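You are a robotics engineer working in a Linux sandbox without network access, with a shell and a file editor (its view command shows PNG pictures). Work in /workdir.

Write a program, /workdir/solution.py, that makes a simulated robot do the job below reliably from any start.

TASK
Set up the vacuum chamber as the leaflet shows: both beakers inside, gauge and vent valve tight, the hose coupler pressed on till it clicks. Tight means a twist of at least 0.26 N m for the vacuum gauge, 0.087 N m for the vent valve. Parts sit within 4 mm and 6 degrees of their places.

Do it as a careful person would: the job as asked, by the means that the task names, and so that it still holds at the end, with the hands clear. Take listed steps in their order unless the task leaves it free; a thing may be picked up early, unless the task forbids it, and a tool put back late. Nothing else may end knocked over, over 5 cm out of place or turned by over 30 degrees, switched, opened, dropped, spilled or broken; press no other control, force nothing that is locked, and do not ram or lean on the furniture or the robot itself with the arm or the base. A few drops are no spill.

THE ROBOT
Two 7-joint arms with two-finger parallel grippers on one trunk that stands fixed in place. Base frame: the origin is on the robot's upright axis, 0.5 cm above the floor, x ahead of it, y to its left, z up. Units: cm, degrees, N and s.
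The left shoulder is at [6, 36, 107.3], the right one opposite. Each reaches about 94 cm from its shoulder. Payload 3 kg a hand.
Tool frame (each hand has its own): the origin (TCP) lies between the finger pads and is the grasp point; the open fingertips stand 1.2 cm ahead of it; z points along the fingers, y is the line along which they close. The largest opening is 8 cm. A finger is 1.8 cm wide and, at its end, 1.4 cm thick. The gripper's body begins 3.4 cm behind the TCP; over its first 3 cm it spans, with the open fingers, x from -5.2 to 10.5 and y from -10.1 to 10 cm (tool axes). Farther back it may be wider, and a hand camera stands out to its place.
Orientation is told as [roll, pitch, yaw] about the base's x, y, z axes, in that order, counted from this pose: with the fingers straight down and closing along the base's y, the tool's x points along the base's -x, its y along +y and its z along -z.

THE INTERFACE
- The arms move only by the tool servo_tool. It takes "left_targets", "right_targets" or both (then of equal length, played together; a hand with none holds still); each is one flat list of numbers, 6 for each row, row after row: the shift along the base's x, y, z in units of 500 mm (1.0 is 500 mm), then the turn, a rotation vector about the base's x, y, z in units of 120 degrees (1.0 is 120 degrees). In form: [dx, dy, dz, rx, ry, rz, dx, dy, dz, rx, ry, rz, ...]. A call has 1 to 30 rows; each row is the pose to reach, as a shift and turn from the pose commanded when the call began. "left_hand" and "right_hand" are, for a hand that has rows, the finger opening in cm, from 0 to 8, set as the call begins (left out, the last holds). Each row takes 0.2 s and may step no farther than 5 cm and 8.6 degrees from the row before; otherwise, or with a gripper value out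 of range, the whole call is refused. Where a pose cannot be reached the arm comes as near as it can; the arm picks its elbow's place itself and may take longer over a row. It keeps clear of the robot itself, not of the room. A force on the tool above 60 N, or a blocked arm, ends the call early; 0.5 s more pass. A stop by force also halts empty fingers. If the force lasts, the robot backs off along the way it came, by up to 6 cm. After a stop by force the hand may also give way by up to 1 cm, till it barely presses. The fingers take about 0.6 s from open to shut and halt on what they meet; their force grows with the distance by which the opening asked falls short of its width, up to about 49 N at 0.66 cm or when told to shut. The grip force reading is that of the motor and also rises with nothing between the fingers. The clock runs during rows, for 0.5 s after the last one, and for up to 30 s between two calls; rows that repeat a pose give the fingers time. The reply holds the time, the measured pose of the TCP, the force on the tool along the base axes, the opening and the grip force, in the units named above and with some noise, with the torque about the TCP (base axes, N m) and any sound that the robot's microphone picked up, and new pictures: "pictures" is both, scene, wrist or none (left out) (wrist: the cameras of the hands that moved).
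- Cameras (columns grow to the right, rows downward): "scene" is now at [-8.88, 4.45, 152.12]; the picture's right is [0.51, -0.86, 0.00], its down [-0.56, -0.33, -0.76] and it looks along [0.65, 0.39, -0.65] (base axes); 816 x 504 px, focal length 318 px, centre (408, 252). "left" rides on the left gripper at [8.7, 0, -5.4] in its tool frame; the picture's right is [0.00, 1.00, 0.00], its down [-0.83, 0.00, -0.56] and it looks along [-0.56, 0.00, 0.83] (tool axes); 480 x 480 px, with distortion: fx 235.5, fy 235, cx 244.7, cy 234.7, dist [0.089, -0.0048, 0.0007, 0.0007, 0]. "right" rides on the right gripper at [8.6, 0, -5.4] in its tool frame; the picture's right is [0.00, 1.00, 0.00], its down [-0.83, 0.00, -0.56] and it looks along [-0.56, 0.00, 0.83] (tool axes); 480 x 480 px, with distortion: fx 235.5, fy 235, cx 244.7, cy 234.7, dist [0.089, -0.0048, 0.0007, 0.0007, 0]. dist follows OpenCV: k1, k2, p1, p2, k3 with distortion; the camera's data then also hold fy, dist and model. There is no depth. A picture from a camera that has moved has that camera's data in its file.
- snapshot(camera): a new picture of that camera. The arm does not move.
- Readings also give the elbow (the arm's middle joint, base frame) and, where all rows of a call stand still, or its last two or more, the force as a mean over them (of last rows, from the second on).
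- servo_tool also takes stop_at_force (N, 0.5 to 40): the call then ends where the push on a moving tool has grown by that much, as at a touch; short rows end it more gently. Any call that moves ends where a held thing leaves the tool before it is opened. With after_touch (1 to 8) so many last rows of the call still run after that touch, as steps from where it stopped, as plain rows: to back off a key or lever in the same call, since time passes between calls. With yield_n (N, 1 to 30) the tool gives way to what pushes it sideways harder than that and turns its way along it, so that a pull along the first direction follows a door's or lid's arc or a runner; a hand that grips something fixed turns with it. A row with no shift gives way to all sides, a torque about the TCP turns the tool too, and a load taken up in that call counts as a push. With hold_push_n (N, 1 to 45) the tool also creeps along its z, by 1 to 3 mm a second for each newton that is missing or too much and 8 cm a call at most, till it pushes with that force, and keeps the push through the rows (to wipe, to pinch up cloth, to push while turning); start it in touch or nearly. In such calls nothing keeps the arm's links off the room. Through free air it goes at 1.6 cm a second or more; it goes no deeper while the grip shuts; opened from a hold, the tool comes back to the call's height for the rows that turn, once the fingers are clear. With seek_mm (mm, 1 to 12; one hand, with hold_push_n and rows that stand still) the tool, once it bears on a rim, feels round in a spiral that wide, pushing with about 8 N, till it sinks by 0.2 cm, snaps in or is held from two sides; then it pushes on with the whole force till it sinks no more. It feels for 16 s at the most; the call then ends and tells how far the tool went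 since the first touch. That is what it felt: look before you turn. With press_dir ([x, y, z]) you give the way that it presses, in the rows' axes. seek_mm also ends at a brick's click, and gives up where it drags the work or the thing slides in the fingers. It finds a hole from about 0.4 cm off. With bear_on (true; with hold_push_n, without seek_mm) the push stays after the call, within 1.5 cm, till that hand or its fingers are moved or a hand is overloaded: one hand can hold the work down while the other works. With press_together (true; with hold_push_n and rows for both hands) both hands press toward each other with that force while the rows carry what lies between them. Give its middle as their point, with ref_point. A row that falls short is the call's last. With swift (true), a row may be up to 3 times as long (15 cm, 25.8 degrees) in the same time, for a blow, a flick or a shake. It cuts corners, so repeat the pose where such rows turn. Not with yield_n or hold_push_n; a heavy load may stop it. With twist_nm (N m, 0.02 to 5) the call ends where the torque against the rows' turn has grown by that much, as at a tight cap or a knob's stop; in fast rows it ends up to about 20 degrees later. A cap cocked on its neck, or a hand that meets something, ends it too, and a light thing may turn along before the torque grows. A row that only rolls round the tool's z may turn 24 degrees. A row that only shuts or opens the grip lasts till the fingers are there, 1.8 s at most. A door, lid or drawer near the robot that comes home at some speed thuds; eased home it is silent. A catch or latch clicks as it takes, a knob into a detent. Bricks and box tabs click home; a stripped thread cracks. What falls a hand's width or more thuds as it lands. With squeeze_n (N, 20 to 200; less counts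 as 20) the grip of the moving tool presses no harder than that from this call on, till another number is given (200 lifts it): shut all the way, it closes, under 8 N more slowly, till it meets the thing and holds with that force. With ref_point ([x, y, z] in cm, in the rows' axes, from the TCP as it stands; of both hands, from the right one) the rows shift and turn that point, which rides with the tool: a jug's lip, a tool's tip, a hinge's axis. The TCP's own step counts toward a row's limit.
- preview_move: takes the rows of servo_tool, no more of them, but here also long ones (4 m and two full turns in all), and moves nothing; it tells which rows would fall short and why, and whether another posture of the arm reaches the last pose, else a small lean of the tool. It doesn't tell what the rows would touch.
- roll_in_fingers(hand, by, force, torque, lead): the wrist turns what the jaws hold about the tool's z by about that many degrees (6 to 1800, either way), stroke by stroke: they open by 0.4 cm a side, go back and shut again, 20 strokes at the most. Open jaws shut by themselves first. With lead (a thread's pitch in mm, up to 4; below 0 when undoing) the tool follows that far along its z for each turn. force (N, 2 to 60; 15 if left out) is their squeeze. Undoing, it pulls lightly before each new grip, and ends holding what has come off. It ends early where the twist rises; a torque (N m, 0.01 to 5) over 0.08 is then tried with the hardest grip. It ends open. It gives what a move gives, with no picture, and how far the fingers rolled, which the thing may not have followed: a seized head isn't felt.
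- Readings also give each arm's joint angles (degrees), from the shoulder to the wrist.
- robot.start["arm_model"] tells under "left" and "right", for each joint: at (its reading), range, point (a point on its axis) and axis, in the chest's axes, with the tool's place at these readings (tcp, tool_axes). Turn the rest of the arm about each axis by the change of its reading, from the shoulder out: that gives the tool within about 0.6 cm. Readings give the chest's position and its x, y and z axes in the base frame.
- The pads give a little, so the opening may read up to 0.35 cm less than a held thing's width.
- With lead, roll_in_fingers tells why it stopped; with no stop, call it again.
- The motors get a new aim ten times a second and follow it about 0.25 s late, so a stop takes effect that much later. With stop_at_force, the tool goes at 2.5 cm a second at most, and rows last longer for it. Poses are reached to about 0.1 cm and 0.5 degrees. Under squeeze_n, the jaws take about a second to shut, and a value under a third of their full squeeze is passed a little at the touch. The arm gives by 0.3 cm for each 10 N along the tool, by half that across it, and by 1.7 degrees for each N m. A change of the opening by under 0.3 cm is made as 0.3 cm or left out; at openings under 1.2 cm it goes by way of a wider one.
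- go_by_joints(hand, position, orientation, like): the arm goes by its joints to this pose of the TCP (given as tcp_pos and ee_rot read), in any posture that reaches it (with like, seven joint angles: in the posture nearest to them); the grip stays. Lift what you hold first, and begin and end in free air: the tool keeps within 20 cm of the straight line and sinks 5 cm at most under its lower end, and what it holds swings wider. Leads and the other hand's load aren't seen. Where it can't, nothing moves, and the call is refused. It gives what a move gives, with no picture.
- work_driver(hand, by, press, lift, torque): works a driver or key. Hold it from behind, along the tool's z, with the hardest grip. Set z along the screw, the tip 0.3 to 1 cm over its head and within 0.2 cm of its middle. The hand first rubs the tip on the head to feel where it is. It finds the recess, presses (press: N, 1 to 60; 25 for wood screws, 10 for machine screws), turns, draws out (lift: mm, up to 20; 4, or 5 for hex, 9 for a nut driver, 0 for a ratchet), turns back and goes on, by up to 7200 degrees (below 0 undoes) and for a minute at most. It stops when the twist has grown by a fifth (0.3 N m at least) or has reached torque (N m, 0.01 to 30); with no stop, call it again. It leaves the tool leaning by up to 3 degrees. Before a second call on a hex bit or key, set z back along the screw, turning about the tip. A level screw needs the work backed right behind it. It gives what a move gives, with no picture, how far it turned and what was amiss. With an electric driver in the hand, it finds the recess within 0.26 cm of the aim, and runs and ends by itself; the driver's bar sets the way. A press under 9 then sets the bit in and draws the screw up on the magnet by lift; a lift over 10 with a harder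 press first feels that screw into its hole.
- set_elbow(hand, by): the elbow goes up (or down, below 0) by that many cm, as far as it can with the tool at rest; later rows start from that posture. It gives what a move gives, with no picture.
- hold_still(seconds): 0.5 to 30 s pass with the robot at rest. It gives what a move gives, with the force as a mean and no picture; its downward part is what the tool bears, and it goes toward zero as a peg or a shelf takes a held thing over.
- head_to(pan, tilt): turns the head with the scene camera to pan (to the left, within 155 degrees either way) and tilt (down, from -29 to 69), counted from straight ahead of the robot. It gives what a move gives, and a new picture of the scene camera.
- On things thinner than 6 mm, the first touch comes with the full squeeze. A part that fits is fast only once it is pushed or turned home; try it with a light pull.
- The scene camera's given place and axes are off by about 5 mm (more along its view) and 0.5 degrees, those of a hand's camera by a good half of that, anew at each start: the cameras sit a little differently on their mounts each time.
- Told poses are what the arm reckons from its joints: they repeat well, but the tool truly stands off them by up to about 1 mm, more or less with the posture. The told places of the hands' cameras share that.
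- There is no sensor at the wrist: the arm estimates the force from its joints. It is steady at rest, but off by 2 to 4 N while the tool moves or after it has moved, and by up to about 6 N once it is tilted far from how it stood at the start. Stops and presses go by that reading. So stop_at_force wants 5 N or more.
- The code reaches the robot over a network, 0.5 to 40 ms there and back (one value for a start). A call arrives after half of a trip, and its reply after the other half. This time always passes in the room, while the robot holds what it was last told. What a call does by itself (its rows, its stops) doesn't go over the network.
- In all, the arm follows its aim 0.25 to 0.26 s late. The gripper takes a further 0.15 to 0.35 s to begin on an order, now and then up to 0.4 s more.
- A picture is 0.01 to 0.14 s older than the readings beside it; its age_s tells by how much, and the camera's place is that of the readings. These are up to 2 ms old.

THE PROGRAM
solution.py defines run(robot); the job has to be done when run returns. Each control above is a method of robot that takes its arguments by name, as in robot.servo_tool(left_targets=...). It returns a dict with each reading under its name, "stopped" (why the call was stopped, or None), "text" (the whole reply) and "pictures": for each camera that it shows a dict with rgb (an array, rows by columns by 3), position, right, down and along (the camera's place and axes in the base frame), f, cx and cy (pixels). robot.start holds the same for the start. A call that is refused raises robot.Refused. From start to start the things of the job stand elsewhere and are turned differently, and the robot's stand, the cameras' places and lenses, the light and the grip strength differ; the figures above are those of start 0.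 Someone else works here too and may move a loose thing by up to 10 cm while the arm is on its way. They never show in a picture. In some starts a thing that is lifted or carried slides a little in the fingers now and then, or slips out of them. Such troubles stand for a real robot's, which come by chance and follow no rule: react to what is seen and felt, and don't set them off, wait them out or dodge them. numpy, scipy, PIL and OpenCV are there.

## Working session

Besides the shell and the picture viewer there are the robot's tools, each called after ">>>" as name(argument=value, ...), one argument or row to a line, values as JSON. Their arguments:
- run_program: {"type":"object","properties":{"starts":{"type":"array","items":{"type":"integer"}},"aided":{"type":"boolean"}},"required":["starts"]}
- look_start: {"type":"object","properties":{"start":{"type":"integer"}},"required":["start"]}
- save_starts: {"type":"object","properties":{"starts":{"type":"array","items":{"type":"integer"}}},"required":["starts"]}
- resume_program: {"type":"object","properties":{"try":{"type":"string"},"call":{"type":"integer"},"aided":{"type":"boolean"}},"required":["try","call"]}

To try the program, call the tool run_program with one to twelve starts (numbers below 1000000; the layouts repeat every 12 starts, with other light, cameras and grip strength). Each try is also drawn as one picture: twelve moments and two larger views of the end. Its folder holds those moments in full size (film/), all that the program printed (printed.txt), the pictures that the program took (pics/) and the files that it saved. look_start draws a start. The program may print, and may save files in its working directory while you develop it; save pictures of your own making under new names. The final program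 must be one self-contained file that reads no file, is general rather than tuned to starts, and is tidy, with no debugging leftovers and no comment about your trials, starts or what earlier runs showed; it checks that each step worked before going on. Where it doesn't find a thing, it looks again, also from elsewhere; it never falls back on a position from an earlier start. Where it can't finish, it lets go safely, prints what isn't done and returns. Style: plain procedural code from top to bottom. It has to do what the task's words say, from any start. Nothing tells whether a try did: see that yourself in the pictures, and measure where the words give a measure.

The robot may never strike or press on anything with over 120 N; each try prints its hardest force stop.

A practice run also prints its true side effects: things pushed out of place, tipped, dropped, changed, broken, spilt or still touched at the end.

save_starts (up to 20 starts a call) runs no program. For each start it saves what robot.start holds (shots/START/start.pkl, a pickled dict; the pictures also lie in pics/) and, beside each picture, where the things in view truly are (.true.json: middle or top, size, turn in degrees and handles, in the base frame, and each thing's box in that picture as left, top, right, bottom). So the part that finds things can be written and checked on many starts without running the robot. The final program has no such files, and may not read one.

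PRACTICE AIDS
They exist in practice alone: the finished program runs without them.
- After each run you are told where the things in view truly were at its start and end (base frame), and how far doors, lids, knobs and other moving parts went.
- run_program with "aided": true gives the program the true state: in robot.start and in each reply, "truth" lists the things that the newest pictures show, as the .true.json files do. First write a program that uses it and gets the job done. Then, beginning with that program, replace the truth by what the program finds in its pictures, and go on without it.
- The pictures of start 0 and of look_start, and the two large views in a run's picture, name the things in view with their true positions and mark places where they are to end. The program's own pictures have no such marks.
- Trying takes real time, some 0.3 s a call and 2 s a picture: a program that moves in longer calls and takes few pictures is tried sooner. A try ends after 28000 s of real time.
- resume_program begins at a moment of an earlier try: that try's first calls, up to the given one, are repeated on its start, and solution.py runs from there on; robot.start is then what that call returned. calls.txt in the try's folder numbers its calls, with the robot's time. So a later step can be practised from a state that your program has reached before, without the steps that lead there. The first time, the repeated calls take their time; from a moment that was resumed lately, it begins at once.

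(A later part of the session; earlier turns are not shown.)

>>> run_program(
  starts=[9907,8406,132,133,134,136,137,140],
  aided=true,
)

```text
start 9907: the program ran to its end; ended at 1281 s after 539 calls; force stops 0; side effects: none; picture: runs/035_start9907/film.png
truly, at the start (base frame, cm): vacuum pot middle [84.3, 12.4, 79.6], turned 1.0 degrees; cup carrier middle [62.2, 13.6, 78.8], turned 163.0 degrees; silicone beaker middle [82.9, 27.6, 78.3], turned -54.0 degrees; silicone beaker middle [81.4, 48.7, 78.3], turned -37.0 degrees; rim gasket middle [62.6, 40.1, 75.1], turned -77.0 degrees; chamber lid middle [67.0, -13.6, 77.3], turned -84.0 degrees; vacuum gauge middle [71.3, -47.6, 75.4], turned -154.0 degrees; vent valve middle [63.1, -32.9, 75.8], turned 66.0 degrees; hose coupler middle [71.8, -39.8, 78.3], turned -89.0 degrees; fittings holder middle [71.1, -33.0, 76.1], turned -89.0 degrees
truly, at the end (base frame, cm): vacuum pot middle [65.9, 8.4, 79.6], turned -16.0 degrees; cup carrier middle [66.1, 8.3, 79.3], turned 76.0 degrees; silicone beaker middle [64.9, 3.8, 79.3], turned -125.0 degrees; silicone beaker middle [67.2, 12.7, 79.3], turned -46.0 degrees; rim gasket middle [65.8, 8.4, 84.6], turned -87.0 degrees; chamber lid middle [65.7, 8.4, 87.8], turned -106.0 degrees; vacuum gauge middle [65.7, 8.4, 91.3], turned -161.0 degrees; vent valve middle [67.3, 14.2, 90.0], turned 62.0 degrees; hose coupler middle [64.7, 2.8, 91.0], turned -76.0 degrees
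The chamber is set up.
cpu 76 s, real 1500 s, 96 pictures

start 8406: the program ran to its end; ended at 899 s after 382 calls; force stops 0; side effects: none; picture: runs/035_start8406/film.png
truly, at the start (base frame, cm): vacuum pot middle [86.4, -1.4, 79.3], turned -98.0 degrees; cup carrier middle [65.8, 22.7, 78.5], turned -100.0 degrees; silicone beaker middle [71.6, 4.9, 78.1], turned 20.0 degrees; silicone beaker middle [84.7, 18.2, 78.1], turned 56.0 degrees; rim gasket middle [72.4, 44.4, 74.8], turned 1.0 degrees; chamber lid middle [64.8, -10.6, 77.0], turned -88.0 degrees; vacuum gauge middle [62.3, -36.5, 75.1], turned -157.0 degrees; vent valve middle [55.9, -29.5, 75.5], turned -126.0 degrees; hose coupler middle [67.6, -42.6, 78.0], turned -88.0 degrees; fittings holder middle [66.8, -35.8, 75.8], turned -88.0 degrees
truly, at the end (base frame, cm): vacuum pot middle [86.4, -1.4, 79.3], turned -98.0 degrees; cup carrier middle [64.1, 8.0, 78.6], turned -90.0 degrees; silicone beaker middle [77.9, 11.6, 76.3], turned -32.0 degrees; silicone beaker middle [84.7, 18.2, 78.1], turned 56.0 degrees; rim gasket middle [72.4, 44.4, 74.8], turned 1.0 degrees; chamber lid middle [78.0, -18.6, 77.0], turned -90.0 degrees; vacuum gauge middle [62.3, -36.5, 75.1], turned -157.0 degrees; vent valve middle [55.9, -29.5, 75.5], turned -126.0 degrees; hose coupler middle [67.6, -42.6, 78.0], turned -88.0 degrees
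Trying again: the second beaker slipped out of the fingers
Stopped: the carrier did not come right. Not done: carrier, first beaker, second beaker, gasket, lid, gauge, valve, coupler
cpu 60 s, real 869 s, 83 pictures

start 132: the program ran to its end; ended at 1250 s after 540 calls; force stops 0; side effects: none; picture: runs/035_start132/film.png
truly, at the start (base frame, cm): vacuum pot middle [78.7, 37.2, 78.7], turned 113.0 degrees; cup carrier middle [56.3, 40.8, 78.0], turned 91.0 degrees; silicone beaker middle [67.0, 54.8, 77.5], turned -79.0 degrees; silicone beaker middle [75.3, 60.6, 77.5], turned 159.0 degrees; rim gasket middle [52.8, 68.3, 74.3], turned 10.0 degrees; chamber lid middle [65.8, 10.9, 76.5], turned -72.0 degrees; vacuum gauge middle [60.4, -15.2, 74.6], turned -43.0 degrees; vent valve middle [59.1, -5.9, 75.0], turned -41.0 degrees; hose coupler middle [72.4, -17.8, 77.5], turned -85.0 degrees
truly, at the end (base frame, cm): vacuum pot middle [61.1, 33.3, 78.7], turned 114.0 degrees; cup carrier middle [61.3, 33.4, 78.5], turned 91.0 degrees; silicone beaker middle [61.5, 28.8, 78.5], turned -77.0 degrees; silicone beaker middle [61.4, 38.0, 78.5], turned 159.0 degrees; rim gasket middle [61.1, 33.4, 83.8], turned 10.0 degrees; chamber lid middle [61.2, 33.5, 87.0], turned -92.0 degrees; vacuum gauge middle [61.2, 33.5, 90.4], turned 27.0 degrees; vent valve middle [61.4, 39.5, 89.2], turned 76.0 degrees; hose coupler middle [61.6, 27.5, 90.2], turned -90.0 degrees
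Trying again: the carrier slipped out of the fingers
Trying again: the pot met something
The chamber is set up.
cpu 76 s, real 1598 s, 95 pictures

start 133: the program ran to its end; ended at 1255 s after 536 calls; force stops 0; side effects: none; picture: runs/035_start133/film.png
truly, at the start (base frame, cm): vacuum pot middle [87.6, 8.5, 78.7], turned -82.0 degrees; cup carrier middle [64.9, 11.3, 78.0], turned 13.0 degrees; silicone beaker middle [74.2, 27.2, 77.5], turned -54.0 degrees; silicone beaker middle [81.8, 44.0, 77.5], turned 178.0 degrees; rim gasket middle [65.8, 42.9, 74.3], turned -78.0 degrees; chamber lid middle [70.3, -8.5, 76.5], turned -83.0 degrees; vacuum gauge middle [77.9, -39.8, 74.6], turned -21.0 degrees; vent valve middle [65.9, -24.5, 75.0], turned 81.0 degrees; hose coupler middle [76.5, -34.2, 77.5], turned -87.0 degrees; fittings holder middle [75.6, -27.4, 75.3], turned -87.0 degrees
truly, at the end (base frame, cm): vacuum pot middle [67.3, 13.4, 78.7], turned -78.0 degrees; cup carrier middle [67.6, 13.3, 78.5], turned -86.0 degrees; silicone beaker middle [67.9, 8.7, 78.5], turned -39.0 degrees; silicone beaker middle [67.2, 17.8, 78.5], turned 178.0 degrees; rim gasket middle [67.4, 13.4, 83.8], turned -76.0 degrees; chamber lid middle [67.4, 13.4, 87.0], turned -86.0 degrees; vacuum gauge middle [67.4, 13.4, 90.4], turned -31.0 degrees; vent valve middle [66.9, 19.4, 89.2], turned 66.0 degrees; hose coupler middle [68.3, 7.1, 90.2], turned -122.0 degrees
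The chamber is set up.
cpu 76 s, real 1509 s, 93 pictures

start 134: the program ran to its end; ended at 1318 s after 559 calls; force stops 0; side effects: none; picture: runs/035_start134/film.png
truly, at the start (base frame, cm): vacuum pot middle [86.8, 5.8, 79.6], turned -93.0 degrees; cup carrier middle [61.1, 15.4, 78.9], turned -173.0 degrees; silicone beaker middle [78.5, 22.0, 78.4], turned -22.0 degrees; silicone beaker middle [69.7, 35.7, 78.4], turned 14.0 degrees; rim gasket middle [65.7, 50.4, 75.2], turned 99.0 degrees; chamber lid middle [70.1, -10.8, 77.4], turned -79.0 degrees; vacuum gauge middle [66.0, -28.0, 75.5], turned 12.0 degrees; vent valve middle [79.0, -47.4, 75.9], turned 80.0 degrees; hose coupler middle [78.1, -36.4, 78.4], turned -71.0 degrees; fittings holder middle [75.7, -30.1, 76.2], turned -73.0 degrees
truly, at the end (base frame, cm): vacuum pot middle [66.8, 11.1, 79.6], turned -97.0 degrees; cup carrier middle [67.0, 11.2, 79.4], turned 89.0 degrees; silicone beaker middle [66.9, 6.5, 79.4], turned 8.0 degrees; silicone beaker middle [67.1, 15.7, 79.4], turned 14.0 degrees; rim gasket middle [66.7, 11.0, 84.7], turned 98.0 degrees; chamber lid middle [66.6, 11.0, 87.9], turned -92.0 degrees; vacuum gauge middle [66.6, 11.0, 91.3], turned -32.0 degrees; vent valve middle [66.9, 17.0, 90.1], turned 19.0 degrees; hose coupler middle [66.9, 5.1, 91.1], turned -74.0 degrees
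Trying again: the valve has moved
The chamber is set up.
cpu 79 s, real 1511 s, 101 pictures

start 136: the program ran to its end; ended at 1307 s after 557 calls; force stops 0; side effects: none; picture: runs/035_start136/film.png
truly, at the start (base frame, cm): vacuum pot middle [83.3, 18.9, 79.5], turned -173.0 degrees; cup carrier middle [63.6, 21.4, 78.7], turned -85.0 degrees; silicone beaker middle [69.9, 7.7, 78.2], turned 150.0 degrees; silicone beaker middle [82.5, 36.1, 78.2], turned 42.0 degrees; rim gasket middle [62.8, 46.3, 75.0], turned -79.0 degrees; chamber lid middle [72.2, -8.7, 77.2], turned -80.0 degrees; vacuum gauge middle [61.8, -34.9, 75.3], turned 113.0 degrees; vent valve middle [68.1, -44.6, 75.7], turned -169.0 degrees; hose coupler middle [68.7, -38.9, 78.2], turned -86.0 degrees; fittings holder middle [67.7, -32.1, 76.0], turned -86.0 degrees
truly, at the end (base frame, cm): vacuum pot middle [63.8, 20.8, 79.5], turned -172.0 degrees; cup carrier middle [64.0, 20.8, 79.2], turned -89.0 degrees; silicone beaker middle [64.0, 16.4, 79.2], turned 134.0 degrees; silicone beaker middle [64.0, 25.4, 79.2], turned -4.0 degrees; rim gasket middle [63.7, 20.8, 84.5], turned -76.0 degrees; chamber lid middle [63.7, 20.8, 87.7], turned -91.0 degrees; vacuum gauge middle [63.7, 20.8, 91.2], turned 76.0 degrees; vent valve middle [63.8, 26.8, 89.9], turned 79.0 degrees; hose coupler middle [64.2, 14.6, 90.9], turned -117.0 degrees
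Trying again: the gasket slipped out of the fingers
The chamber is set up.
cpu 84 s, real 1511 s, 96 pictures

start 137: the program ran to its end; ended at 1259 s after 552 calls; force stops 0; side effects: none; picture: runs/035_start137/film.png
truly, at the start (base frame, cm): vacuum pot middle [86.5, 2.0, 79.3], turned -77.0 degrees; cup carrier middle [65.3, 15.0, 78.6], turned -97.0 degrees; silicone beaker middle [60.4, 28.9, 78.1], turned -101.0 degrees; silicone beaker middle [82.1, 18.1, 78.1], turned 33.0 degrees; rim gasket middle [60.8, 45.4, 74.9], turned 76.0 degrees; chamber lid middle [65.4, -11.2, 77.1], turned -92.0 degrees; vacuum gauge middle [54.5, -24.5, 75.2], turned 148.0 degrees; vent valve middle [57.6, -45.6, 75.6], turned 16.0 degrees; hose coupler middle [66.0, -41.8, 78.1], turned -96.0 degrees; fittings holder middle [66.2, -35.0, 75.9], turned -96.0 degrees
truly, at the end (base frame, cm): vacuum pot middle [65.3, 11.3, 79.3], turned -75.0 degrees; cup carrier middle [65.1, 11.3, 79.1], turned 92.0 degrees; silicone beaker middle [64.9, 15.8, 79.1], turned -116.0 degrees; silicone beaker middle [65.3, 6.7, 79.1], turned 77.0 degrees; rim gasket middle [65.3, 11.2, 84.4], turned 79.0 degrees; chamber lid middle [65.2, 11.1, 87.6], turned -89.0 degrees; vacuum gauge middle [65.2, 11.1, 91.1], turned 73.0 degrees; vent valve middle [65.1, 17.1, 89.8], turned 84.0 degrees; hose coupler middle [65.8, 4.8, 90.8], turned -122.0 degrees
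The chamber is set up.
cpu 75 s, real 1547 s, 94 pictures

start 140: the program ran to its end; ended at 1310 s after 559 calls; force stops 0; side effects: none; picture: runs/035_start140/film.png
truly, at the start (base frame, cm): vacuum pot middle [85.1, 28.2, 78.5], turned 14.0 degrees; cup carrier middle [63.6, 29.9, 77.8], turned -96.0 degrees; silicone beaker middle [89.3, 46.3, 77.3], turned -96.0 degrees; silicone beaker middle [81.4, 49.7, 77.3], turned -174.0 degrees; rim gasket middle [64.3, 55.9, 74.1], turned 109.0 degrees; chamber lid middle [75.0, 2.5, 76.3], turned -84.0 degrees; vacuum gauge middle [58.1, -22.6, 74.4], turned 4.0 degrees; vent valve middle [60.2, -14.1, 74.8], turned 29.0 degrees; hose coupler middle [70.9, -27.4, 77.3], turned -88.0 degrees
truly, at the end (base frame, cm): vacuum pot middle [66.4, 22.4, 78.5], turned 15.0 degrees; cup carrier middle [66.7, 22.5, 78.3], turned -90.0 degrees; silicone beaker middle [66.7, 27.0, 78.3], turned 174.0 degrees; silicone beaker middle [66.7, 17.9, 78.3], turned 141.0 degrees; rim gasket middle [66.5, 22.4, 83.6], turned 108.0 degrees; chamber lid middle [66.4, 22.5, 86.8], turned -91.0 degrees; vacuum gauge middle [66.4, 22.5, 90.3], turned 88.0 degrees; vent valve middle [66.5, 28.5, 89.0], turned 78.0 degrees; hose coupler middle [66.6, 16.0, 90.0], turned -150.0 degrees
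Trying again: the valve has moved
The chamber is set up.
cpu 90 s, real 1618 s, 100 pictures
```

```bash
cd /workdir/dev; ./lg 035 8406 | cut -c1-210 | head -220
```

```text
 34 83 explore -> T 74.03 scale 1.001 
 gasket c[72.34 44.4 74.83] y15 t0.0 m88 | err [-0.06 0. 0.03] y1.0 t0
 carrier c[65.77 22.74 78.56] y79 t0.0 m92 | err [-0.03 0.04 0.06] y-100.0 t0
 pot c[86.41 -1.43 79.28] y0 t0.0 m84 | err [0.01 -0.03 -0.02] y-98.0 t0
 holder c[66.88 -35.85 75.83] y91 t0.0 m88 | err [0.08 -0.05 0.03] y-88.0 t0
 lid c[64.79 -10.57 77.02] y-88 t0.1 m89 | err [-0.01 0.03 0.02] y-88.0 t0
 first beaker c[84.7 18.24 78.04] y0 t0.1 m97 | err [0. 0.04 -0.06] y56.0 t0
 second beaker c[71.55 4.86 78.04] y15 t0.1 m96 | err [-0.05 -0.04 -0.06] y20.0 t0
 coupler c[67.64 -42.61 78.03] y-90 t0.0 m84 | err [0.04 -0.01 0.03] y-88.0 t0
 gauge c[62.29 -36.56 75.13] y-160 t90.0 m72 | err [-0.01 -0.06 0.03] y-157.0 t90
 valve c[55.82 -29.59 75.52] y143 t90.0 m88 | err [-0.08 -0.09 0.02] y-126.0 t90
 34 83 place_part carrier
 34 83 pot_near ['left']
 39 127 refit -> True v[14, 15] second beaker c[71.56 4.9 78.04] y14 t0.1 m93 | err [-0.04 -0. -0.06] y20.0 t0
 39 127 put_aside second beaker
 39 127 first_in_reach -> left second beaker w5.2 o7.4 [71.56 4.9 81.25] yaw -30 lean 0 => [72. 44. 81.24] yaw -44 lean 0 cost 0.7/3.0 of 24
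 42 136 refit -> True v[14, 15, 16] second beaker c[71.56 4.9 78.07] y14 t0.1 m93 | err [-0.04 0. -0.03] y20.0 t0
 44 142 take -> gap 5.16 hold [0.04 -0.03 7.24] [-68.46 -166.39 0.16]
 46 145 ! stopped in row 4 (left hand): the held thing left the tool; the comman [71.51, 4.93, 90.44] F [-1.9, -1.1, -0.1] Tz -0.06
 46 146 put_aside RAISED the second beaker slipped out of the fingers
 46 146 pot_near RAISED the second beaker slipped out of the fingers
 46 146 place_part RAISED the second beaker slipped out of the fingers
 46 146 recover None
 48 150 place_part carrier
 48 150 pot_near ['left']
 52 159 refit -> False v[17, 18] second beaker c[71.48 4.91 87.2] y14 t0.2 m93 | err [-6.42 -6.69 10.9] y-32.0 t87
 52 159 search -> True second beaker c[77.82 11.66 76.33] y138 t85.6 m84 | err [-0.08 0.06 0.03] y-32.0 t87
 57 167 refit -> True v[19, 20] second beaker c[77.82 11.63 76.33] y138 t85.7 m88 | err [-0.08 0.03 0.03] y-32.0 t87
 57 167 put_aside second beaker
 57 167 first_in_reach -> None of 0
 57 167 put_aside -> False
 57 167 pot_near -> True
 61 176 refit -> True v[21, 22] carrier c[65.77 22.75 78.56] y79 t0.0 m91 | err [-0.03 0.05 0.06] y-100.0 t0
 61 176 seated -> False [array([-20.63, 24.18, -0.47])]
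 61 176 first_in_reach -> None of 0
 61 176 pot_near ['left']
 66 189 refit -> True v[23, 24] lid c[64.79 -10.58 77.02] y-88 t0.1 m83 | err [-0.01 0.02 0.02] y-88.0 t0
 66 189 put_aside lid
 66 189 first_in_reach -> right lid w2.4 o4.6 [64.79 -10.58 77.22] yaw 91 lean 0 => [78. -18.68 77.23] yaw 89 lean 0 cost 0.6/19.1 of 10
 69 198 refit -> True v[23, 24, 25] lid c[64.78 -10.57 77.01] y-88 t0.2 m83 | err [-0.02 0.03 0.01] y-88.0 t0
 71 205 take -> gap 2.4 hold [-0.01 0.02 3.29] [179.93 -0.26 0.23]
 75 211 measure_load -> v26 hold [-0.02 0.03 3.28] [179.95 -0.17 0.23] lid c[78.01 -18.66 89.53] y-89 t0.2 m78 | err [0.01 0.04 -0.07] y-90.0 t0
 80 218 ! stopped in row 17 (right hand): the force on the tool changed by as mu [78.02, -18.71, 77.33] F [-2.8, 0.2, -4.3] Tz 0.03
 81 223 touch_down -> -0.01 off [0.06 0.02] F [-7.4 0.1 5.5] 
 83 228 put_aside -> True
 83 228 pot_near -> False
 83 228 place_part -> False
 83 228 place_part carrier
 83 228 pot_near ['left']
 88 241 refit -> True v[27, 28] second beaker c[77.83 11.63 76.33] y138 t85.7 m83 | err [-0.07 0.03 0.03] y-32.0 t87
 88 241 put_aside second beaker
 88 241 first_in_reach -> None of 0
 88 241 put_aside -> False
 88 241 pot_near -> True
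 92 250 refit -> True v[29, 30] carrier c[65.77 22.75 78.56] y79 t0.1 m92 | err [-0.03 0.05 0.06] y-100.0 t0
 92 250 seated -> False [array([-20.62, 24.18, -0.46])]
 92 250 first_in_reach -> None of 0
 92 250 pot_near ['left']
 96 259 refit -> True v[31, 32] second beaker c[77.83 11.64 76.33] y138 t85.7 m85 | err [-0.07 0.04 0.03] y-32.0 t87
 96 259 put_aside second beaker
 96 259 first_in_reach -> None of 0
 96 259 put_aside -> False
 96 259 pot_near -> True
 96 259 put_aside carrier
 96 259 first_in_reach -> left carrier w1.8 o4.0 [65.77 22.74 82.37] yaw -25 lean 0 => [66. -0. 82.34] yaw -14 lean 0 cost 0.5/3.7 of 24
 99 268 refit -> True v[29, 30, 33] carrier c[65.77 22.75 78.63] y79 t0.2 m94 | err [-0.03 0.05 0.13] y-100.0 t0
 101 274 take -> gap 1.78 hold [0.02 0.02 8.29] [-142.81 -109.39 -0.05]
 105 285 measure_load -> v34 hold [-0. -0.02 8.27] [-142.72 -109.51 -0.14] carrier c[65.99 -0.04 81.04] y89 t0.0 m87 | err [-0.01 0.06 0.14] y-90.0 t0
 109 287 ! stopped in row 17 (left hand): the force on the tool changed by as muc [66.08, -0.04, 82.43] F [0.1, -1.1, 0.3] Tz 0.08
 110 292 touch_down -> 0.14 off [0.08 -0.] F [1.5 -1.9 4.3] 
 112 296 put_aside -> True
 112 296 place_part -> False
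 112 296 place_part carrier
 112 296 pot_near ['left']
 112 296 pot_near -> True
 116 306 refit -> True v[35, 36] carrier c[66.05 0.05 78.53] y89 t0.1 m92 | err [-0.05 0.05 -0.07] y-90.0 t0
 116 306 seated -> False [array([-20.34, 1.48, -0.5])]
 116 306 first_in_reach -> None of 0
 116 306 pot_near ['left']
 116 306 pot_near -> True
 116 306 put_aside carrier
 116 306 first_in_reach -> left carrier w1.8 o4.0 [66.05 0.05 82.34] yaw -30 lean 0 => [64. 8. 82.34] yaw -30 lean 0 cost 0.6/4.8 of 24
 119 320 refit -> True v[35, 36, 37] carrier c[66.06 0.05 78.61] y89 t0.1 m93 | err [-0.04 0.05 0.01] y-90.0 t0
 121 326 take -> gap 1.78 hold [-0. -0.02 8.31] [155.77 90.19 0.24]
 125 334 measure_load -> v38 hold [0.03 -0. 8.21] [155.88 89.71 0.12] carrier c[64. 7.97 81.16] y90 t0.2 m87 | err [0. -0.03 0.16] y-90.0 t0
 129 337 ! stopped in row 17 (left hand): the force on the tool changed by as muc [64.13, 7.97, 82.42] F [-0.4, -0.8, 1.1] Tz 0.09
 130 342 touch_down -> 0.16 off [0.09 0.05] F [-2.5 -0.4 4.4] 
 132 345 put_aside -> True
 132 345 place_part -> False
 132 345 place_part carrier
 132 345 pot_near ['left']
 137 359 refit -> True v[39, 40] lid c[77.55 -18.73 77.02] y-90 t0.0 m83 | err [-0.05 -0.03 0.02] y-91.0 t0
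 137 359 put_aside lid
 137 359 first_in_reach -> right lid w2.4 o4.6 [77.55 -18.73 77.23] yaw 89 lean 0 => [78. -18.68 77.23] yaw 90 lean 0 cost 0.6/32.8 of 9
 140 368 refit -> True v[39, 40, 41] lid c[77.55 -18.71 77.01] y-90 t0.1 m84 | err [-0.05 -0.01 0.01] y-91.0 t0
 142 375 take -> gap 2.4 hold [-0.04 0.03 3.16] [179.9 -0.28 -0.5]
 146 380 measure_load -> v42 hold [0.04 0.01 3.13] [179.97 -0.33 -0.54] lid c[77.99 -18.74 89.56] y-89 t0.1 m85 | err [-0.01 -0.04 -0.04] y-90.0 t0
 151 387 ! stopped in row 17 (right hand): the force on the tool changed by as mu [78.08, -18.7, 77.17] F [-1.5, -0.8, -4.7] Tz 0.01
 152 392 touch_down -> 0.02 off [0.1 -0.03] F [-2.4 -0.7 1.6] 
 154 395 put_aside -> True
 154 395 pot_near -> False
 154 395 place_part -> False
 154 395 place_part carrier
 154 395 pot_near ['left']
 158 404 refit -> True v[43, 44] lid c[78.06 -18.73 77.03] y-90 t0.0 m86 | err [-0.04 -0.03 0.03] y-90.0 t0
 158 404 put_aside lid
 158 404 first_in_reach -> right lid w2.4 o4.6 [78.06 -18.73 77.23] yaw 89 lean 0 => [78. -18.68 77.23] yaw 90 lean 0 cost 0.7/32.8 of 9
 161 417 refit -> True v[43, 44, 45] lid c[78.06 -18.7 77.01] y-90 t0.1 m87 | err [-0.04 -0. 0.01] y-90.0 t0
 163 423 take -> gap 2.4 hold [0.02 -0.04 3.16] [179.9 0.31 -0.19]
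 167 429 measure_load -> v46 hold [0.07 0. 3.17] [179.81 0.25 -0.15] lid c[77.94 -18.68 89.55] y-89 t0.2 m79 | err [0.04 0.02 -0.05] y-90.0 t0
 172 436 ! stopped in row 18 (right hand): the force on the tool changed by as mu [77.96, -18.63, 77.21] F [-1.3, -0.3, -4.8] Tz -0.01
 173 441 touch_down -> 0.01 off [-0.03 -0.] F [-2.2 1.7 0.7] 
 175 445 put_aside -> True
 175 445 pot_near -> False
 175 445 place_part -> False
 175 445 place_part carrier
 175 445 pot_near ['left']
 179 454 refit -> True v[47, 48] lid c[77.96 -18.72 77.03] y-89 t0.0 m82 | err [-0.04 -0.02 0.03] y-90.0 t0
 179 454 put_aside lid
 179 454 first_in_reach -> right lid w2.4 o4.6 [77.96 -18.72 77.23] yaw 90 lean 0 => [78. -18.68 77.23] yaw 90 lean 0 cost 0.7/32.8 of 9
 182 466 refit -> True v[47, 48, 49] lid c[77.95 -18.69 77.03] y-89 t0.1 m83 | err [-0.05 0.01 0.03] y-90.0 t0
 184 472 take -> gap 2.4 hold [-0.03 0.01 3.22] [179.88 0.03 -0.65]
 188 478 measure_load -> v50 hold [-0.04 0.01 3.22] [179.9 0.03 -0.67] lid c[77.96 -18.64 89.48] y-89 t0.2 m80 | err [-0.04 -0.04 -0.02] y-90.0 t0
 193 486 ! stopped in row 18 (right hand): the force on the tool changed by as mu [78.06, -18.71, 77.27] F [-1.4, -0.5, -4.5] Tz 0.09
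 194 490 touch_down -> 0.01 off [0.04 0.03] F [-2.3 0.1 -0.1] 
 196 495 put_aside -> True
 196 495 pot_near -> False
 196 495 place_part -> False
 196 495 place_part carrier
 196 495 pot_near ['left']
 200 504 refit -> True v[51, 52] lid c[77.99 -18.63 77.02] y-90 t0.0 m83 | err [-0.01 -0.03 0.02] y-90.0 t0
 200 504 put_aside lid
 200 504 first_in_reach -> right lid w2.4 o4.6 [77.99 -18.63 77.23] yaw 89 lean 0 => [78. -18.68 77.23] yaw 90 lean 0 cost 0.7/32.8 of 9
 203 516 refit -> True v[51, 52, 53] lid c[77.99 -18.61 77.02] y-90 t0.1 m87 | err [-0.01 -0.01 0.02] y-90.0 t0
 205 523 take -> gap 2.4 hold [0.01 0.05 3.17] [179.89 -0.04 0.]
 209 528 measure_load -> v54 hold [0.02 0.01 3.18] [179.93 -0.09 0.] lid c[78.04 -18.66 89.51] y-89 t0.1 m84 | err [-0.06 0.04 0.01] y-90.0 t0
 214 535 ! stopped in row 17 (right hand): the force on the tool changed by as mu [78.02, -18.64, 77.2] F [-1.2, 0.1, -4.4] Tz 0.06
 215 540 touch_down -> -0.01 off [0.06 0.02] F [-5. -3.2 6.5] 
 217 544 put_aside -> True
 217 544 pot_near -> False
 217 544 place_part -> False
 217 544 place_part carrier
 217 544 pot_near ['left']
 221 553 refit -> True v[55, 56] lid c[78.02 -18.66 77.03] y-89 t0.0 m85 | err [0.02 0.04 0.03] y-90.0 t0
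 221 553 put_aside lid
 221 553 first_in_reach -> right lid w2.4 o4.6 [78.02 -18.66 77.23] yaw 90 lean 0 => [78. -18.68 77.23] yaw 90 lean 0 cost 0.7/32.8 of 9
 224 566 refit -> True v[55, 56, 57] lid c[78.01 -18.66 77.02] y-89 t0.1 m86 | err [0.01 0.04 0.02] y-90.0 t0
 226 572 take -> gap 2.4 hold [0.01 0.03 3.21] [179.89 0.42 0.19]
 230 578 measure_load -> v58 hold [-0.04 0. 3.2] [-179.99 0.1 -0.17] lid c[77.93 -18.62 89.52] y-89 t0.1 m84 | err [0.03 0.08 -0.08] y-89.0 t0
 235 585 ! stopped in row 18 (right hand): the force on the tool changed by as mu [77.97, -18.76, 77.23] F [-1.1, 0.1, -2.9] Tz 0.1
 236 590 touch_down -> 0.01 off [-0.03 -0.06] F [0.2 0.4 0.3] 
 238 594 put_aside -> True
 238 594 pot_near -> False
 238 594 place_part -> False
 238 594 place_part carrier
 238 594 pot_near ['left']
 242 602 refit -> True v[59, 60] lid c[77.99 -18.8 77.03] y-90 t0.0 m83 | err [-0.01 -0. 0.03] y-90.0 t0
 242 602 put_aside lid
 242 602 first_in_reach -> right lid w2.4 o4.6 [77.99 -18.8 77.23] yaw 89 lean 0 => [78. -18.68 77.23] yaw 90 lean 0 cost 0.7/32.8 of 9
 245 615 refit -> True v[59, 60, 61] lid c[77.97 -18.79 77.02] y-90 t0.1 m84 | err [-0.03 0.01 0.02] y-90.0 t0
 247 621 take -> gap 2.4 hold [0.03 -0.06 3.14] [179.9 -0.31 -0.46]
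 251 627 measure_load -> v62 hold [0.03 -0. 3.14] [179.91 -0.2 -0.44] lid c[77.86 -18.68 89.5] y-89 t0.3 m85 | err [-0.04 0.02 -0.1] y-90.0 t0
 256 634 ! stopped in row 18 (right hand): the force on the tool changed by as mu [78.04, -18.68, 77.17] F [-2.1, 0.0, -3.5] Tz -0.03
 257 639 touch_down -> 0.01 off [0.04 -0.01] F [-1.5 0.6 0.7] 
 259 644 put_aside -> True
 259 644 pot_near -> False
 259 644 place_part -> False
 259 644 place_part carrier
 259 644 pot_near ['left']
 263 652 refit -> True v[63, 64] lid c[78.01 -18.74 77.03] y-90 t0.0 m85 | err [0.01 -0.04 0.03] y-90.0 t0
 263 652 put_aside lid
 263 652 first_in_reach -> right lid w2.4 o4.6 [78.01 -18.74 77.23] yaw 89 lean 0 => [78. -18.68 77.23] yaw 90 lean 0 cost 0.7/32.8 of 9
 266 665 refit -> True v[63, 64, 65] lid c[78.01 -18.72 77.01] y-90 t0.1 m87 | err [0.01 -0.02 0.01] y-90.0 t0
 268 672 take -> gap 2.4 hold [-0.03 0. 3.2] [179.89 -0.42 0.31]
 272 678 measure_load -> v66 hold [-0.04 0.01 3.18] [179.9 -0.34 0.3] lid c[77.97 -18.7 89.53] y-89 t0.3 m79 | err [-0.03 0. -0.07] y-90.0 t0
 277 685 ! stopped in row 17 (right hand): the force on the tool changed by as mu [78.04, -18.63, 77.2] F [-0.8, 0.2, -4.3] Tz 0.02
 278 690 touch_down -> -0.01 off [0.08 0.07] F [-0.3 0.6 -1.] 
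 280 694 put_aside -> True
 280 694 pot_near -> False
 280 694 place_part -> False
 280 694 place_part carrier
 280 694 pot_near ['left']
 284 702 refit -> True v[67, 68] lid c[78.05 -18.65 77.03] y-90 t0.0 m84 | err [-0.05 -0.05 0.03] y-90.0 t0
 284 702 put_aside lid
 284 702 first_in_reach -> right lid w2.4 o4.6 [78.05 -18.65 77.23] yaw 89 lean 0 => [78. -18.68 77.23] yaw 90 lean 0 cost 0.7/32.8 of 9
 287 715 refit -> True v[67, 68, 69] lid c[78.02 -18.65 77.03] y-90 t0.1 m85 | err [-0.08 -0.05 0.03] y-90.0 t0
 289 721 take -> gap 2.4 hold [0.01 -0.02 3.16] [179.86 -0.4 -0.12]
 293 727 measure_load -> v70 hold [-0.01 0.02 3.16] [179.89 -0.28 -0.11] lid c[77.95 -18.68 89.54] y-89 t0.3 m82 | err [0.05 0.02 -0.06] y-90.0 t0
 298 734 ! stopped in row 17 (right hand): the force on the tool changed by as mu [78.08, -18.68, 77.2] F [-1.6, -0.2, -5.4] Tz 0.11
 299 739 touch_down -> 0.02 off [0.11 0.03] F [-4.9 -1.3 0.9] 
 301 743 put_aside -> True
 301 743 pot_near -> False
 301 743 place_part -> False
 301 743 place_part carrier
 301 743 pot_near ['left']
 305 752 refit -> True v[71, 72] lid c[78.04 -18.71 77.03] y-89 t0.0 m87 | err [-0.06 -0.01 0.03] y-90.0 t0
 305 752 put_aside lid
 305 752 first_in_reach -> right lid w2.4 o4.6 [78.04 -18.71 77.23] yaw 90 lean 0 => [78. -18.68 77.23] yaw 90 lean 0 cost 0.7/32.8 of 9
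 308 765 refit -> True v[71, 72, 73] lid c[78.05 -18.69 77.02] y-89 t0.1 m87 | err [-0.05 0.01 0.02] y-90.0 t0
 310 771 take -> gap 2.4 hold [-0.05 0.05 3.24] [179.8 -0.11 -0.01]
 314 777 measure_load -> v74 hold [-0.04 0.04 3.23] [179.84 -0.16 -0.02] lid c[77.98 -18.75 89.52] y-89 t0.2 m84 | err [-0.02 0.05 -0.08] y-90.0 t0
 319 784 ! stopped in row 18 (right hand): the force on the tool changed by as mu [78.02, -18.7, 77.27] F [-1.1, -0.8, -3.2] Tz -0.05
 320 789 touch_down -> -0.00 off [0.01 0.02] F [1.2 0.5 4.] 
 322 793 put_aside -> True
 322 793 pot_near -> False
 322 793 place_part -> False
 322 793 place_part carrier
 322 793 pot_near ['left']
 326 802 refit -> True v[75, 76] lid c[78.01 -18.69 77.02] y-90 t0.0 m86 | err [0.01 0.01 0.02] y-90.0 t0
 326 802 put_aside lid
 326 802 first_in_reach -> right lid w2.4 o4.6 [78.01 -18.69 77.23] yaw 89 lean 0 => [78. -18.68 77.23] yaw 90 lean 0 cost 0.7/32.8 of 9
 329 815 refit -> True v[75, 76, 77] lid c[78. -18.68 77.01] y-90 t0.1 m85 | err [-0. 0.02 0.01] y-90.0 t0
 331 821 take -> gap 2.4 hold [0.02 0.02 3.15] [179.9 -0.58 -0.01]
 335 827 measure_load -> v78 hold [0.01 0.04 3.16] [179.93 -0.42 -0.02] lid c[77.99 -18.72 89.56] y-89 t0.1 m82 | err [-0.01 -0.02 -0.04] y-90.0 t0
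 340 834 ! stopped in row 18 (right hand): the force on the tool changed by as mu [78.04, -18.69, 77.17] F [-1.5, 0.1, -4.0] Tz -0.01
 341 839 touch_down -> -0.01 off [0.02 -0.01] F [-1.2 0.1 0.5] 
 343 842 put_aside -> True
 343 842 pot_near -> False
 343 842 place_part -> False
 343 842 place_part carrier
```

View /workdir/runs/035_start8406/film.png

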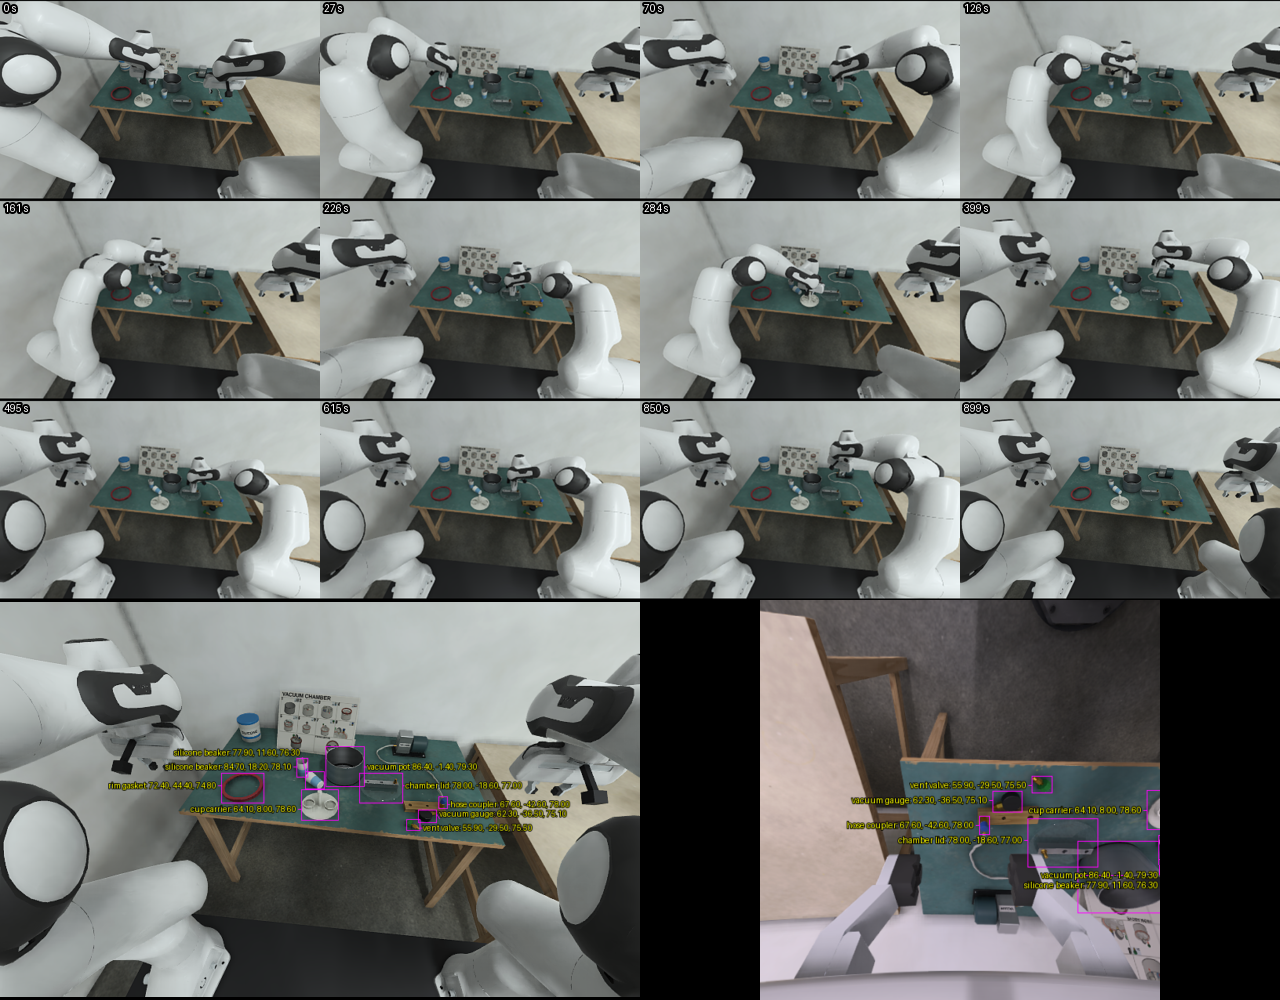

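```bash
cd /workdir/dev; cat t12.py; echo ------; cat t9.py; echo -----; cat dbg.py; tail -20 t12.out; nproc; cat slips.py
```

```text
# random landings: can the planner always finish?
exec(open('t9.py').read().split("if __name__")[0])
import multiprocessing as mp
def use(h): pass
def travel(h,p,R,o=None): world['aim'][h]=(p,R)
def move(h,p,**k): world['aim'][h]=(p,world['aim'][h][1]); out.append('PUSH')
def measured(h): return world['aim'][h]
def measure_stack(h): pass
def shift(h,by,**k):
    if 'stop_at_force' in k: land(); out[-1]='SLIDE'
def set_down(p):
    out[-1]='ASIDE '+out[-1]; land(); q=world['parts'][p['name']]
    if -0.5<q['R'][2,2]<-0.1: q['R']=rot(bearing(q['R'][:,2])*Z)@lying(1.5)[0]; q['p']=at_height(q['p'],world['table']+1.5)
def job(s):
    rng=np.random.default_rng(s+int(sys.argv[2])); res=[]
    world.clear(); world.update(copy.deepcopy(W[s])); world.update(installed=[],clicked=False,awkward=[],failed=[],riders={},blocked=[],load=None,aim={}); world['barb'] = bearing(world['parts']['coupler']['R'][:, 1])
    for name in JOB:
        if name in sys.argv[3].split(","):
            kd=world['parts'][name]['kind']
            if kd in POT_REACH: attempts(pot_near,*POT_REACH[kd])
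            keep=copy.deepcopy(world)
            for k in range(int(sys.argv[1])):
                part=world['parts'][name]; rests=SHAPES[part['kind']]['rests']; tree=cKDTree(obstacles(name)[:,:2]); p0=part['p']
                for _ in range(200):
                    i=rng.integers(len(rests)); c=p0+rng.uniform(0,.8)*(world['parts']['pot']['p']-p0)+rng.normal(0,7,3)
                    part['R']=rot(rng.uniform(0,360)*Z)@rests[i][0]; part['p']=at_height(c,world['table']+rests[i][1])
                    if name=='coupler' and abs(wrap(bearing(part['R'][:,1])-world['barb']))>60: continue
                    if tree.query(body(part)[:,:2])[0].min()>0.7 and inside_table(middle(part))>2 and not on_pot(part) and middle(part)[0]<92: break
                m=middle(part); d=apart(m,world['parts']['pot']['p']); a=int(bearing(part['R'][:,2])); out.clear()
                snap=pickle.dumps(world); t0=time.time()
                try:
                    attempts(place_part,name); ok=True
                    if name=='first beaker': world['installed'].append(name); attempts(place_part,'second beaker')
                except Unfinished as e: ok=False; out.append('FAIL %s'%e); open('fails/%d_%s_%d.pkl'%(s%12,name[:5],k),'wb').write(snap)
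                if out: out[-1]+=' k%d %ds'%(k,time.time()-t0)
                res.append((s,name,i,m,d,a,ok,list(out)))
                world.clear(); world.update(copy.deepcopy(keep))
        attempts(place_part,name); world['installed'].append(name)
    return res
_p=print
def print(*a): pass
with mp.Pool(mp.cpu_count()) as P: R=sum(P.map(job,list(W),1),[])
for s,name,i,m,d,a,ok,o in R:
    if not ok or len(o)>5: _p(s%12,name,'rest',i,m[:2],'d%.0f a%d'%(d,a),' | '.join(o if len(o)<6 else o[:3]+['..']+o[-2:]))
for n in sys.argv[3].split(","): _p(n,np.mean([r[6] for r in R if r[1]==n]),np.bincount([len(r[7]) for r in R if r[1]==n]))
------
import pickle,time,copy,sys
exec(open('lib.py').read())
np.set_printoptions(precision=0,suppress=True,linewidth=200)
W=pickle.load(open('worlds.pkl','rb')); out=[]
def pl(p):
    f=lambda q:'y%d l%d'%(swing_and_yaw(p['hand'],*q)[1],angle_between(q[1][:,2],-Z))
    return '%s %s %.1f'%(p['name'][:5],p['hand'][0],p['total'])
def first_in_reach(P): return P[0] if P else None
def locate(*a): return []
def check_neighbours(*a): pass
def refit(*a): return True
def take(plan,v):
    out.append(pl(plan)); world['plan']=plan
def land(*a):
    p=world['plan']; world['parts'][p['name']].update(p=p['goal'][0],R=p['goal'][1]); world['clicked']=True; return True
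insert=land
def set_down(p): out[-1]='ASIDE '+out[-1]; land()
def carry(p,b=None): return p['goal']
def shift(*a,**k): land(); out[-1]='SLIDE %s'%world['parts']['pot']['p'][:2]
def let_go(h): pass
press_home=let_go
def recover(): pass
def attempts(step,*a):
    reason='it did not come right'; world['riders']={}
    for _ in range(15):
        try:
            if step(*a): return
        except Setback as e: reason=str(e)
    raise Unfinished(reason)
def dry(job=JOB):
    world['barb'] = bearing(world['parts']['coupler']['R'][:, 1]); out.clear()
    for name in job:
        attempts(place_part,name); world['installed'].append(name)
if __name__=='__main__':
  for s,w in W.items():
    world.clear(); world.update(copy.deepcopy(w)); world.update(installed=[],clicked=False,awkward=[],failed=[],riders={},blocked=[],load=None); t0=time.time()
    try: dry()
    except Unfinished as e: out.append('FAIL %s'%e)
    print(s%12,' | '.join(out),'%.0fs'%(time.time()-t0))
-----
import pickle,glob,sys,copy,time
exec(open('/workdir/dev/lib.py').read())
from zoom import sheet
np.set_printoptions(precision=2,suppress=True,linewidth=200)
_C={}
def raw(run):
    if run not in _C:
        d=glob.glob('/workdir/runs/%s_start%s'%tuple(run.split(':')))[0]
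        _C[run]=[v for f in sorted(glob.glob(d+'/views*.pkl')) for v in pickle.load(open(f,'rb'))]
    return _C[run]
def get(run,i,restore=False):
    d=dict(raw(run)[i]); d['rgb']=cv2.imdecode(d['png'],1)
    if restore or not world: world.clear(); world.update({'failed':[],**pickle.loads(d['world'])})
    v=make_view(d,d['hand'],d['p'],d['R'],d['gap']); v['index']=i; v['run']=run; w=pickle.loads(d['world']); v['held']={n:w['parts'][n] for n in (w['load'] or ())[:1]}
    return v
def draw(v,parts=(),size=400,at=None,half=6):
    im=(255*(v['rgb'][:,:,::-1]/255.)**.7).astype(np.uint8)
    c,s=np.array([240.,240]),size/480
    if at is not None:
        c=project(v,np.array(at,float)); s=size/2/(half*v['f']/length(at-v['position']))
    im=cv2.warpAffine(im,np.array([[s,0,size/2-s*c[0]],[0,s,size/2-s*c[1]]]),(size,size),flags=cv2.INTER_CUBIC)
    for part,col in zip(parts,[(0,255,255),(255,0,255),(0,255,0),(255,255,0)]*3):
        P,_,_,_,seen=outline_in(v,part)
        for q in (project(v,P[seen])-c)*s+size/2: cv2.circle(im,(int(q[0]),int(q[1])),1,col,-1)
    cv2.putText(im,'%s v%d'%(v['run'],v['index']),(3,14),0,.5,(0,255,255)); return im
def truth(v,word): return [t for t in v['truth'] or [] if word in t['name']]
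def drawfit(v,part,size=400,half=None):
    at=middle(part); half=half or footprint(part)*1.5+1
    im=draw(v,[],size,at,half); c=project(v,at); s=size/2/(half*v['f']/length(at-v['position']))
    e=find_edges(v,part,unhidden(v,part),2)
    if e:
        for q,sh,w in zip((project(v,e[0])-c)*s+size/2,e[2],e[3]): cv2.circle(im,(int(q[0]),int(q[1])),2,(0,0,255) if w<.2 else (0,255,0) if abs(sh)<1 else (0,255,255),-1)
    cv2.putText(im,'m%d'%(100*part['match']),(3,30),0,.5,(0,255,255)); return im
if __name__=='__main__':
    ims=[]
    for a in sys.argv[2:]:
        run,idx,*names=a.split('/')
        for i in idx.split(','):
            v=get(run,int(i),True); ims.append(draw(v,[p for n,p in world['parts'].items() if any(k in n for k in names)],int(sys.argv[1])))
    sheet(ims,1600//int(sys.argv[1]))
2 valve rest 1 [ 83. -31.] d45 a74 FAIL there is no way to take the valve k2 7s
2 valve rest 2 [ 80. -27.] d40 a155 FAIL there is no way to take the valve k4 10s
3 first beaker rest 1 [92. 11.] d14 a-17 first l 3.8 | ASIDE lid l 4.2 | SLIDE | .. | ASIDE secon l 4.5 | secon l 2.4 k6 15s
3 first beaker rest 1 [90. 18.] d15 a46 first l 3.8 | FAIL there is no way to take the second beaker k9 23s
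6 first beaker rest 1 [75. 20.] d13 a164 first l 2.4 | ASIDE lid r 14.1 | SLIDE | .. | ASIDE secon l 3.6 | secon l 2.4 k0 15s
6 first beaker rest 1 [92. 12.] d16 a-19 first l 2.4 | ASIDE lid r 14.1 | SLIDE | .. | ASIDE secon l 3.0 | secon l 2.3 k8 15s
9 first beaker rest 0 [89.  1.] d14 a0 first l 3.3 | FAIL there is no way to take the second beaker k1 49s
9 first beaker rest 1 [88. 10.] d15 a-124 first l 3.3 | FAIL there is no way to take the second beaker k2 20s
9 first beaker rest 0 [89.  2.] d14 a0 first l 3.3 | FAIL there is no way to take the second beaker k7 53s
9 first beaker rest 1 [90.  5.] d15 a-87 first l 3.3 | FAIL there is no way to take the second beaker k8 23s
10 first beaker rest 1 [90. 56.] d26 a-78 first l 2.3 | FAIL there is no way to take the second beaker k4 17s
11 first beaker rest 1 [75. 27.] d13 a-159 first l 3.8 | ASIDE lid l 7.9 | SLIDE | .. | ASIDE secon l 3.3 | secon l 2.4 k0 18s
first beaker 0.95 [ 0  0 56 15 37  8  4]
gauge 1.0 [ 0 53 65  2]
valve 0.9833333333333333 [ 0 38 78  4]
2
import glob,re,numpy as np,sys
for d in sorted(glob.glob('../runs/0*_start*')):
    if int(d[8:11])<int(sys.argv[1]): continue
    try: L=open(d+'/log.txt').read().split('\n')
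    except: continue
    T=[float(m.group(1)) for l in L for m in [re.search(r'explore -> T ([\d.]+)',l)] if m]
    if not T: continue
    for i,l in enumerate(L):
        m=re.search(r' pot c\[(.*?)\]',l)
        if m: pot=np.array(m.group(1).split(),float)
        if 'left the tool' in l and '] F' in l:
            p=np.array(eval(re.search(r'(\[[-\d., ]+\]) F',l).group(1))); name=re.search(r'the (.*) slipped',L[i+1]); name=name and name.group(1)
            land=None
            for m in L[i+1:i+60]:
                k=re.search(r'-> True .*%s c\[(.*?)\] y\S+ t(\d+)'%name,m)
                if k: land=np.array(k.group(1).split(),float); t=k.group(2); break
            print(d[8:11]+d[17:].rjust(4),name,'pot %.0f'%np.hypot(*(p-pot)[:2]),'h %.0f'%(p[2]-T[0]),*(('went %.0f'%np.hypot(*(land-p)[:2]),'pot %.0f'%np.hypot(*(land-pot)[:2]),'z %.1f'%(land[2]-T[0]),'tilt',t) if land is not None else ()))
```

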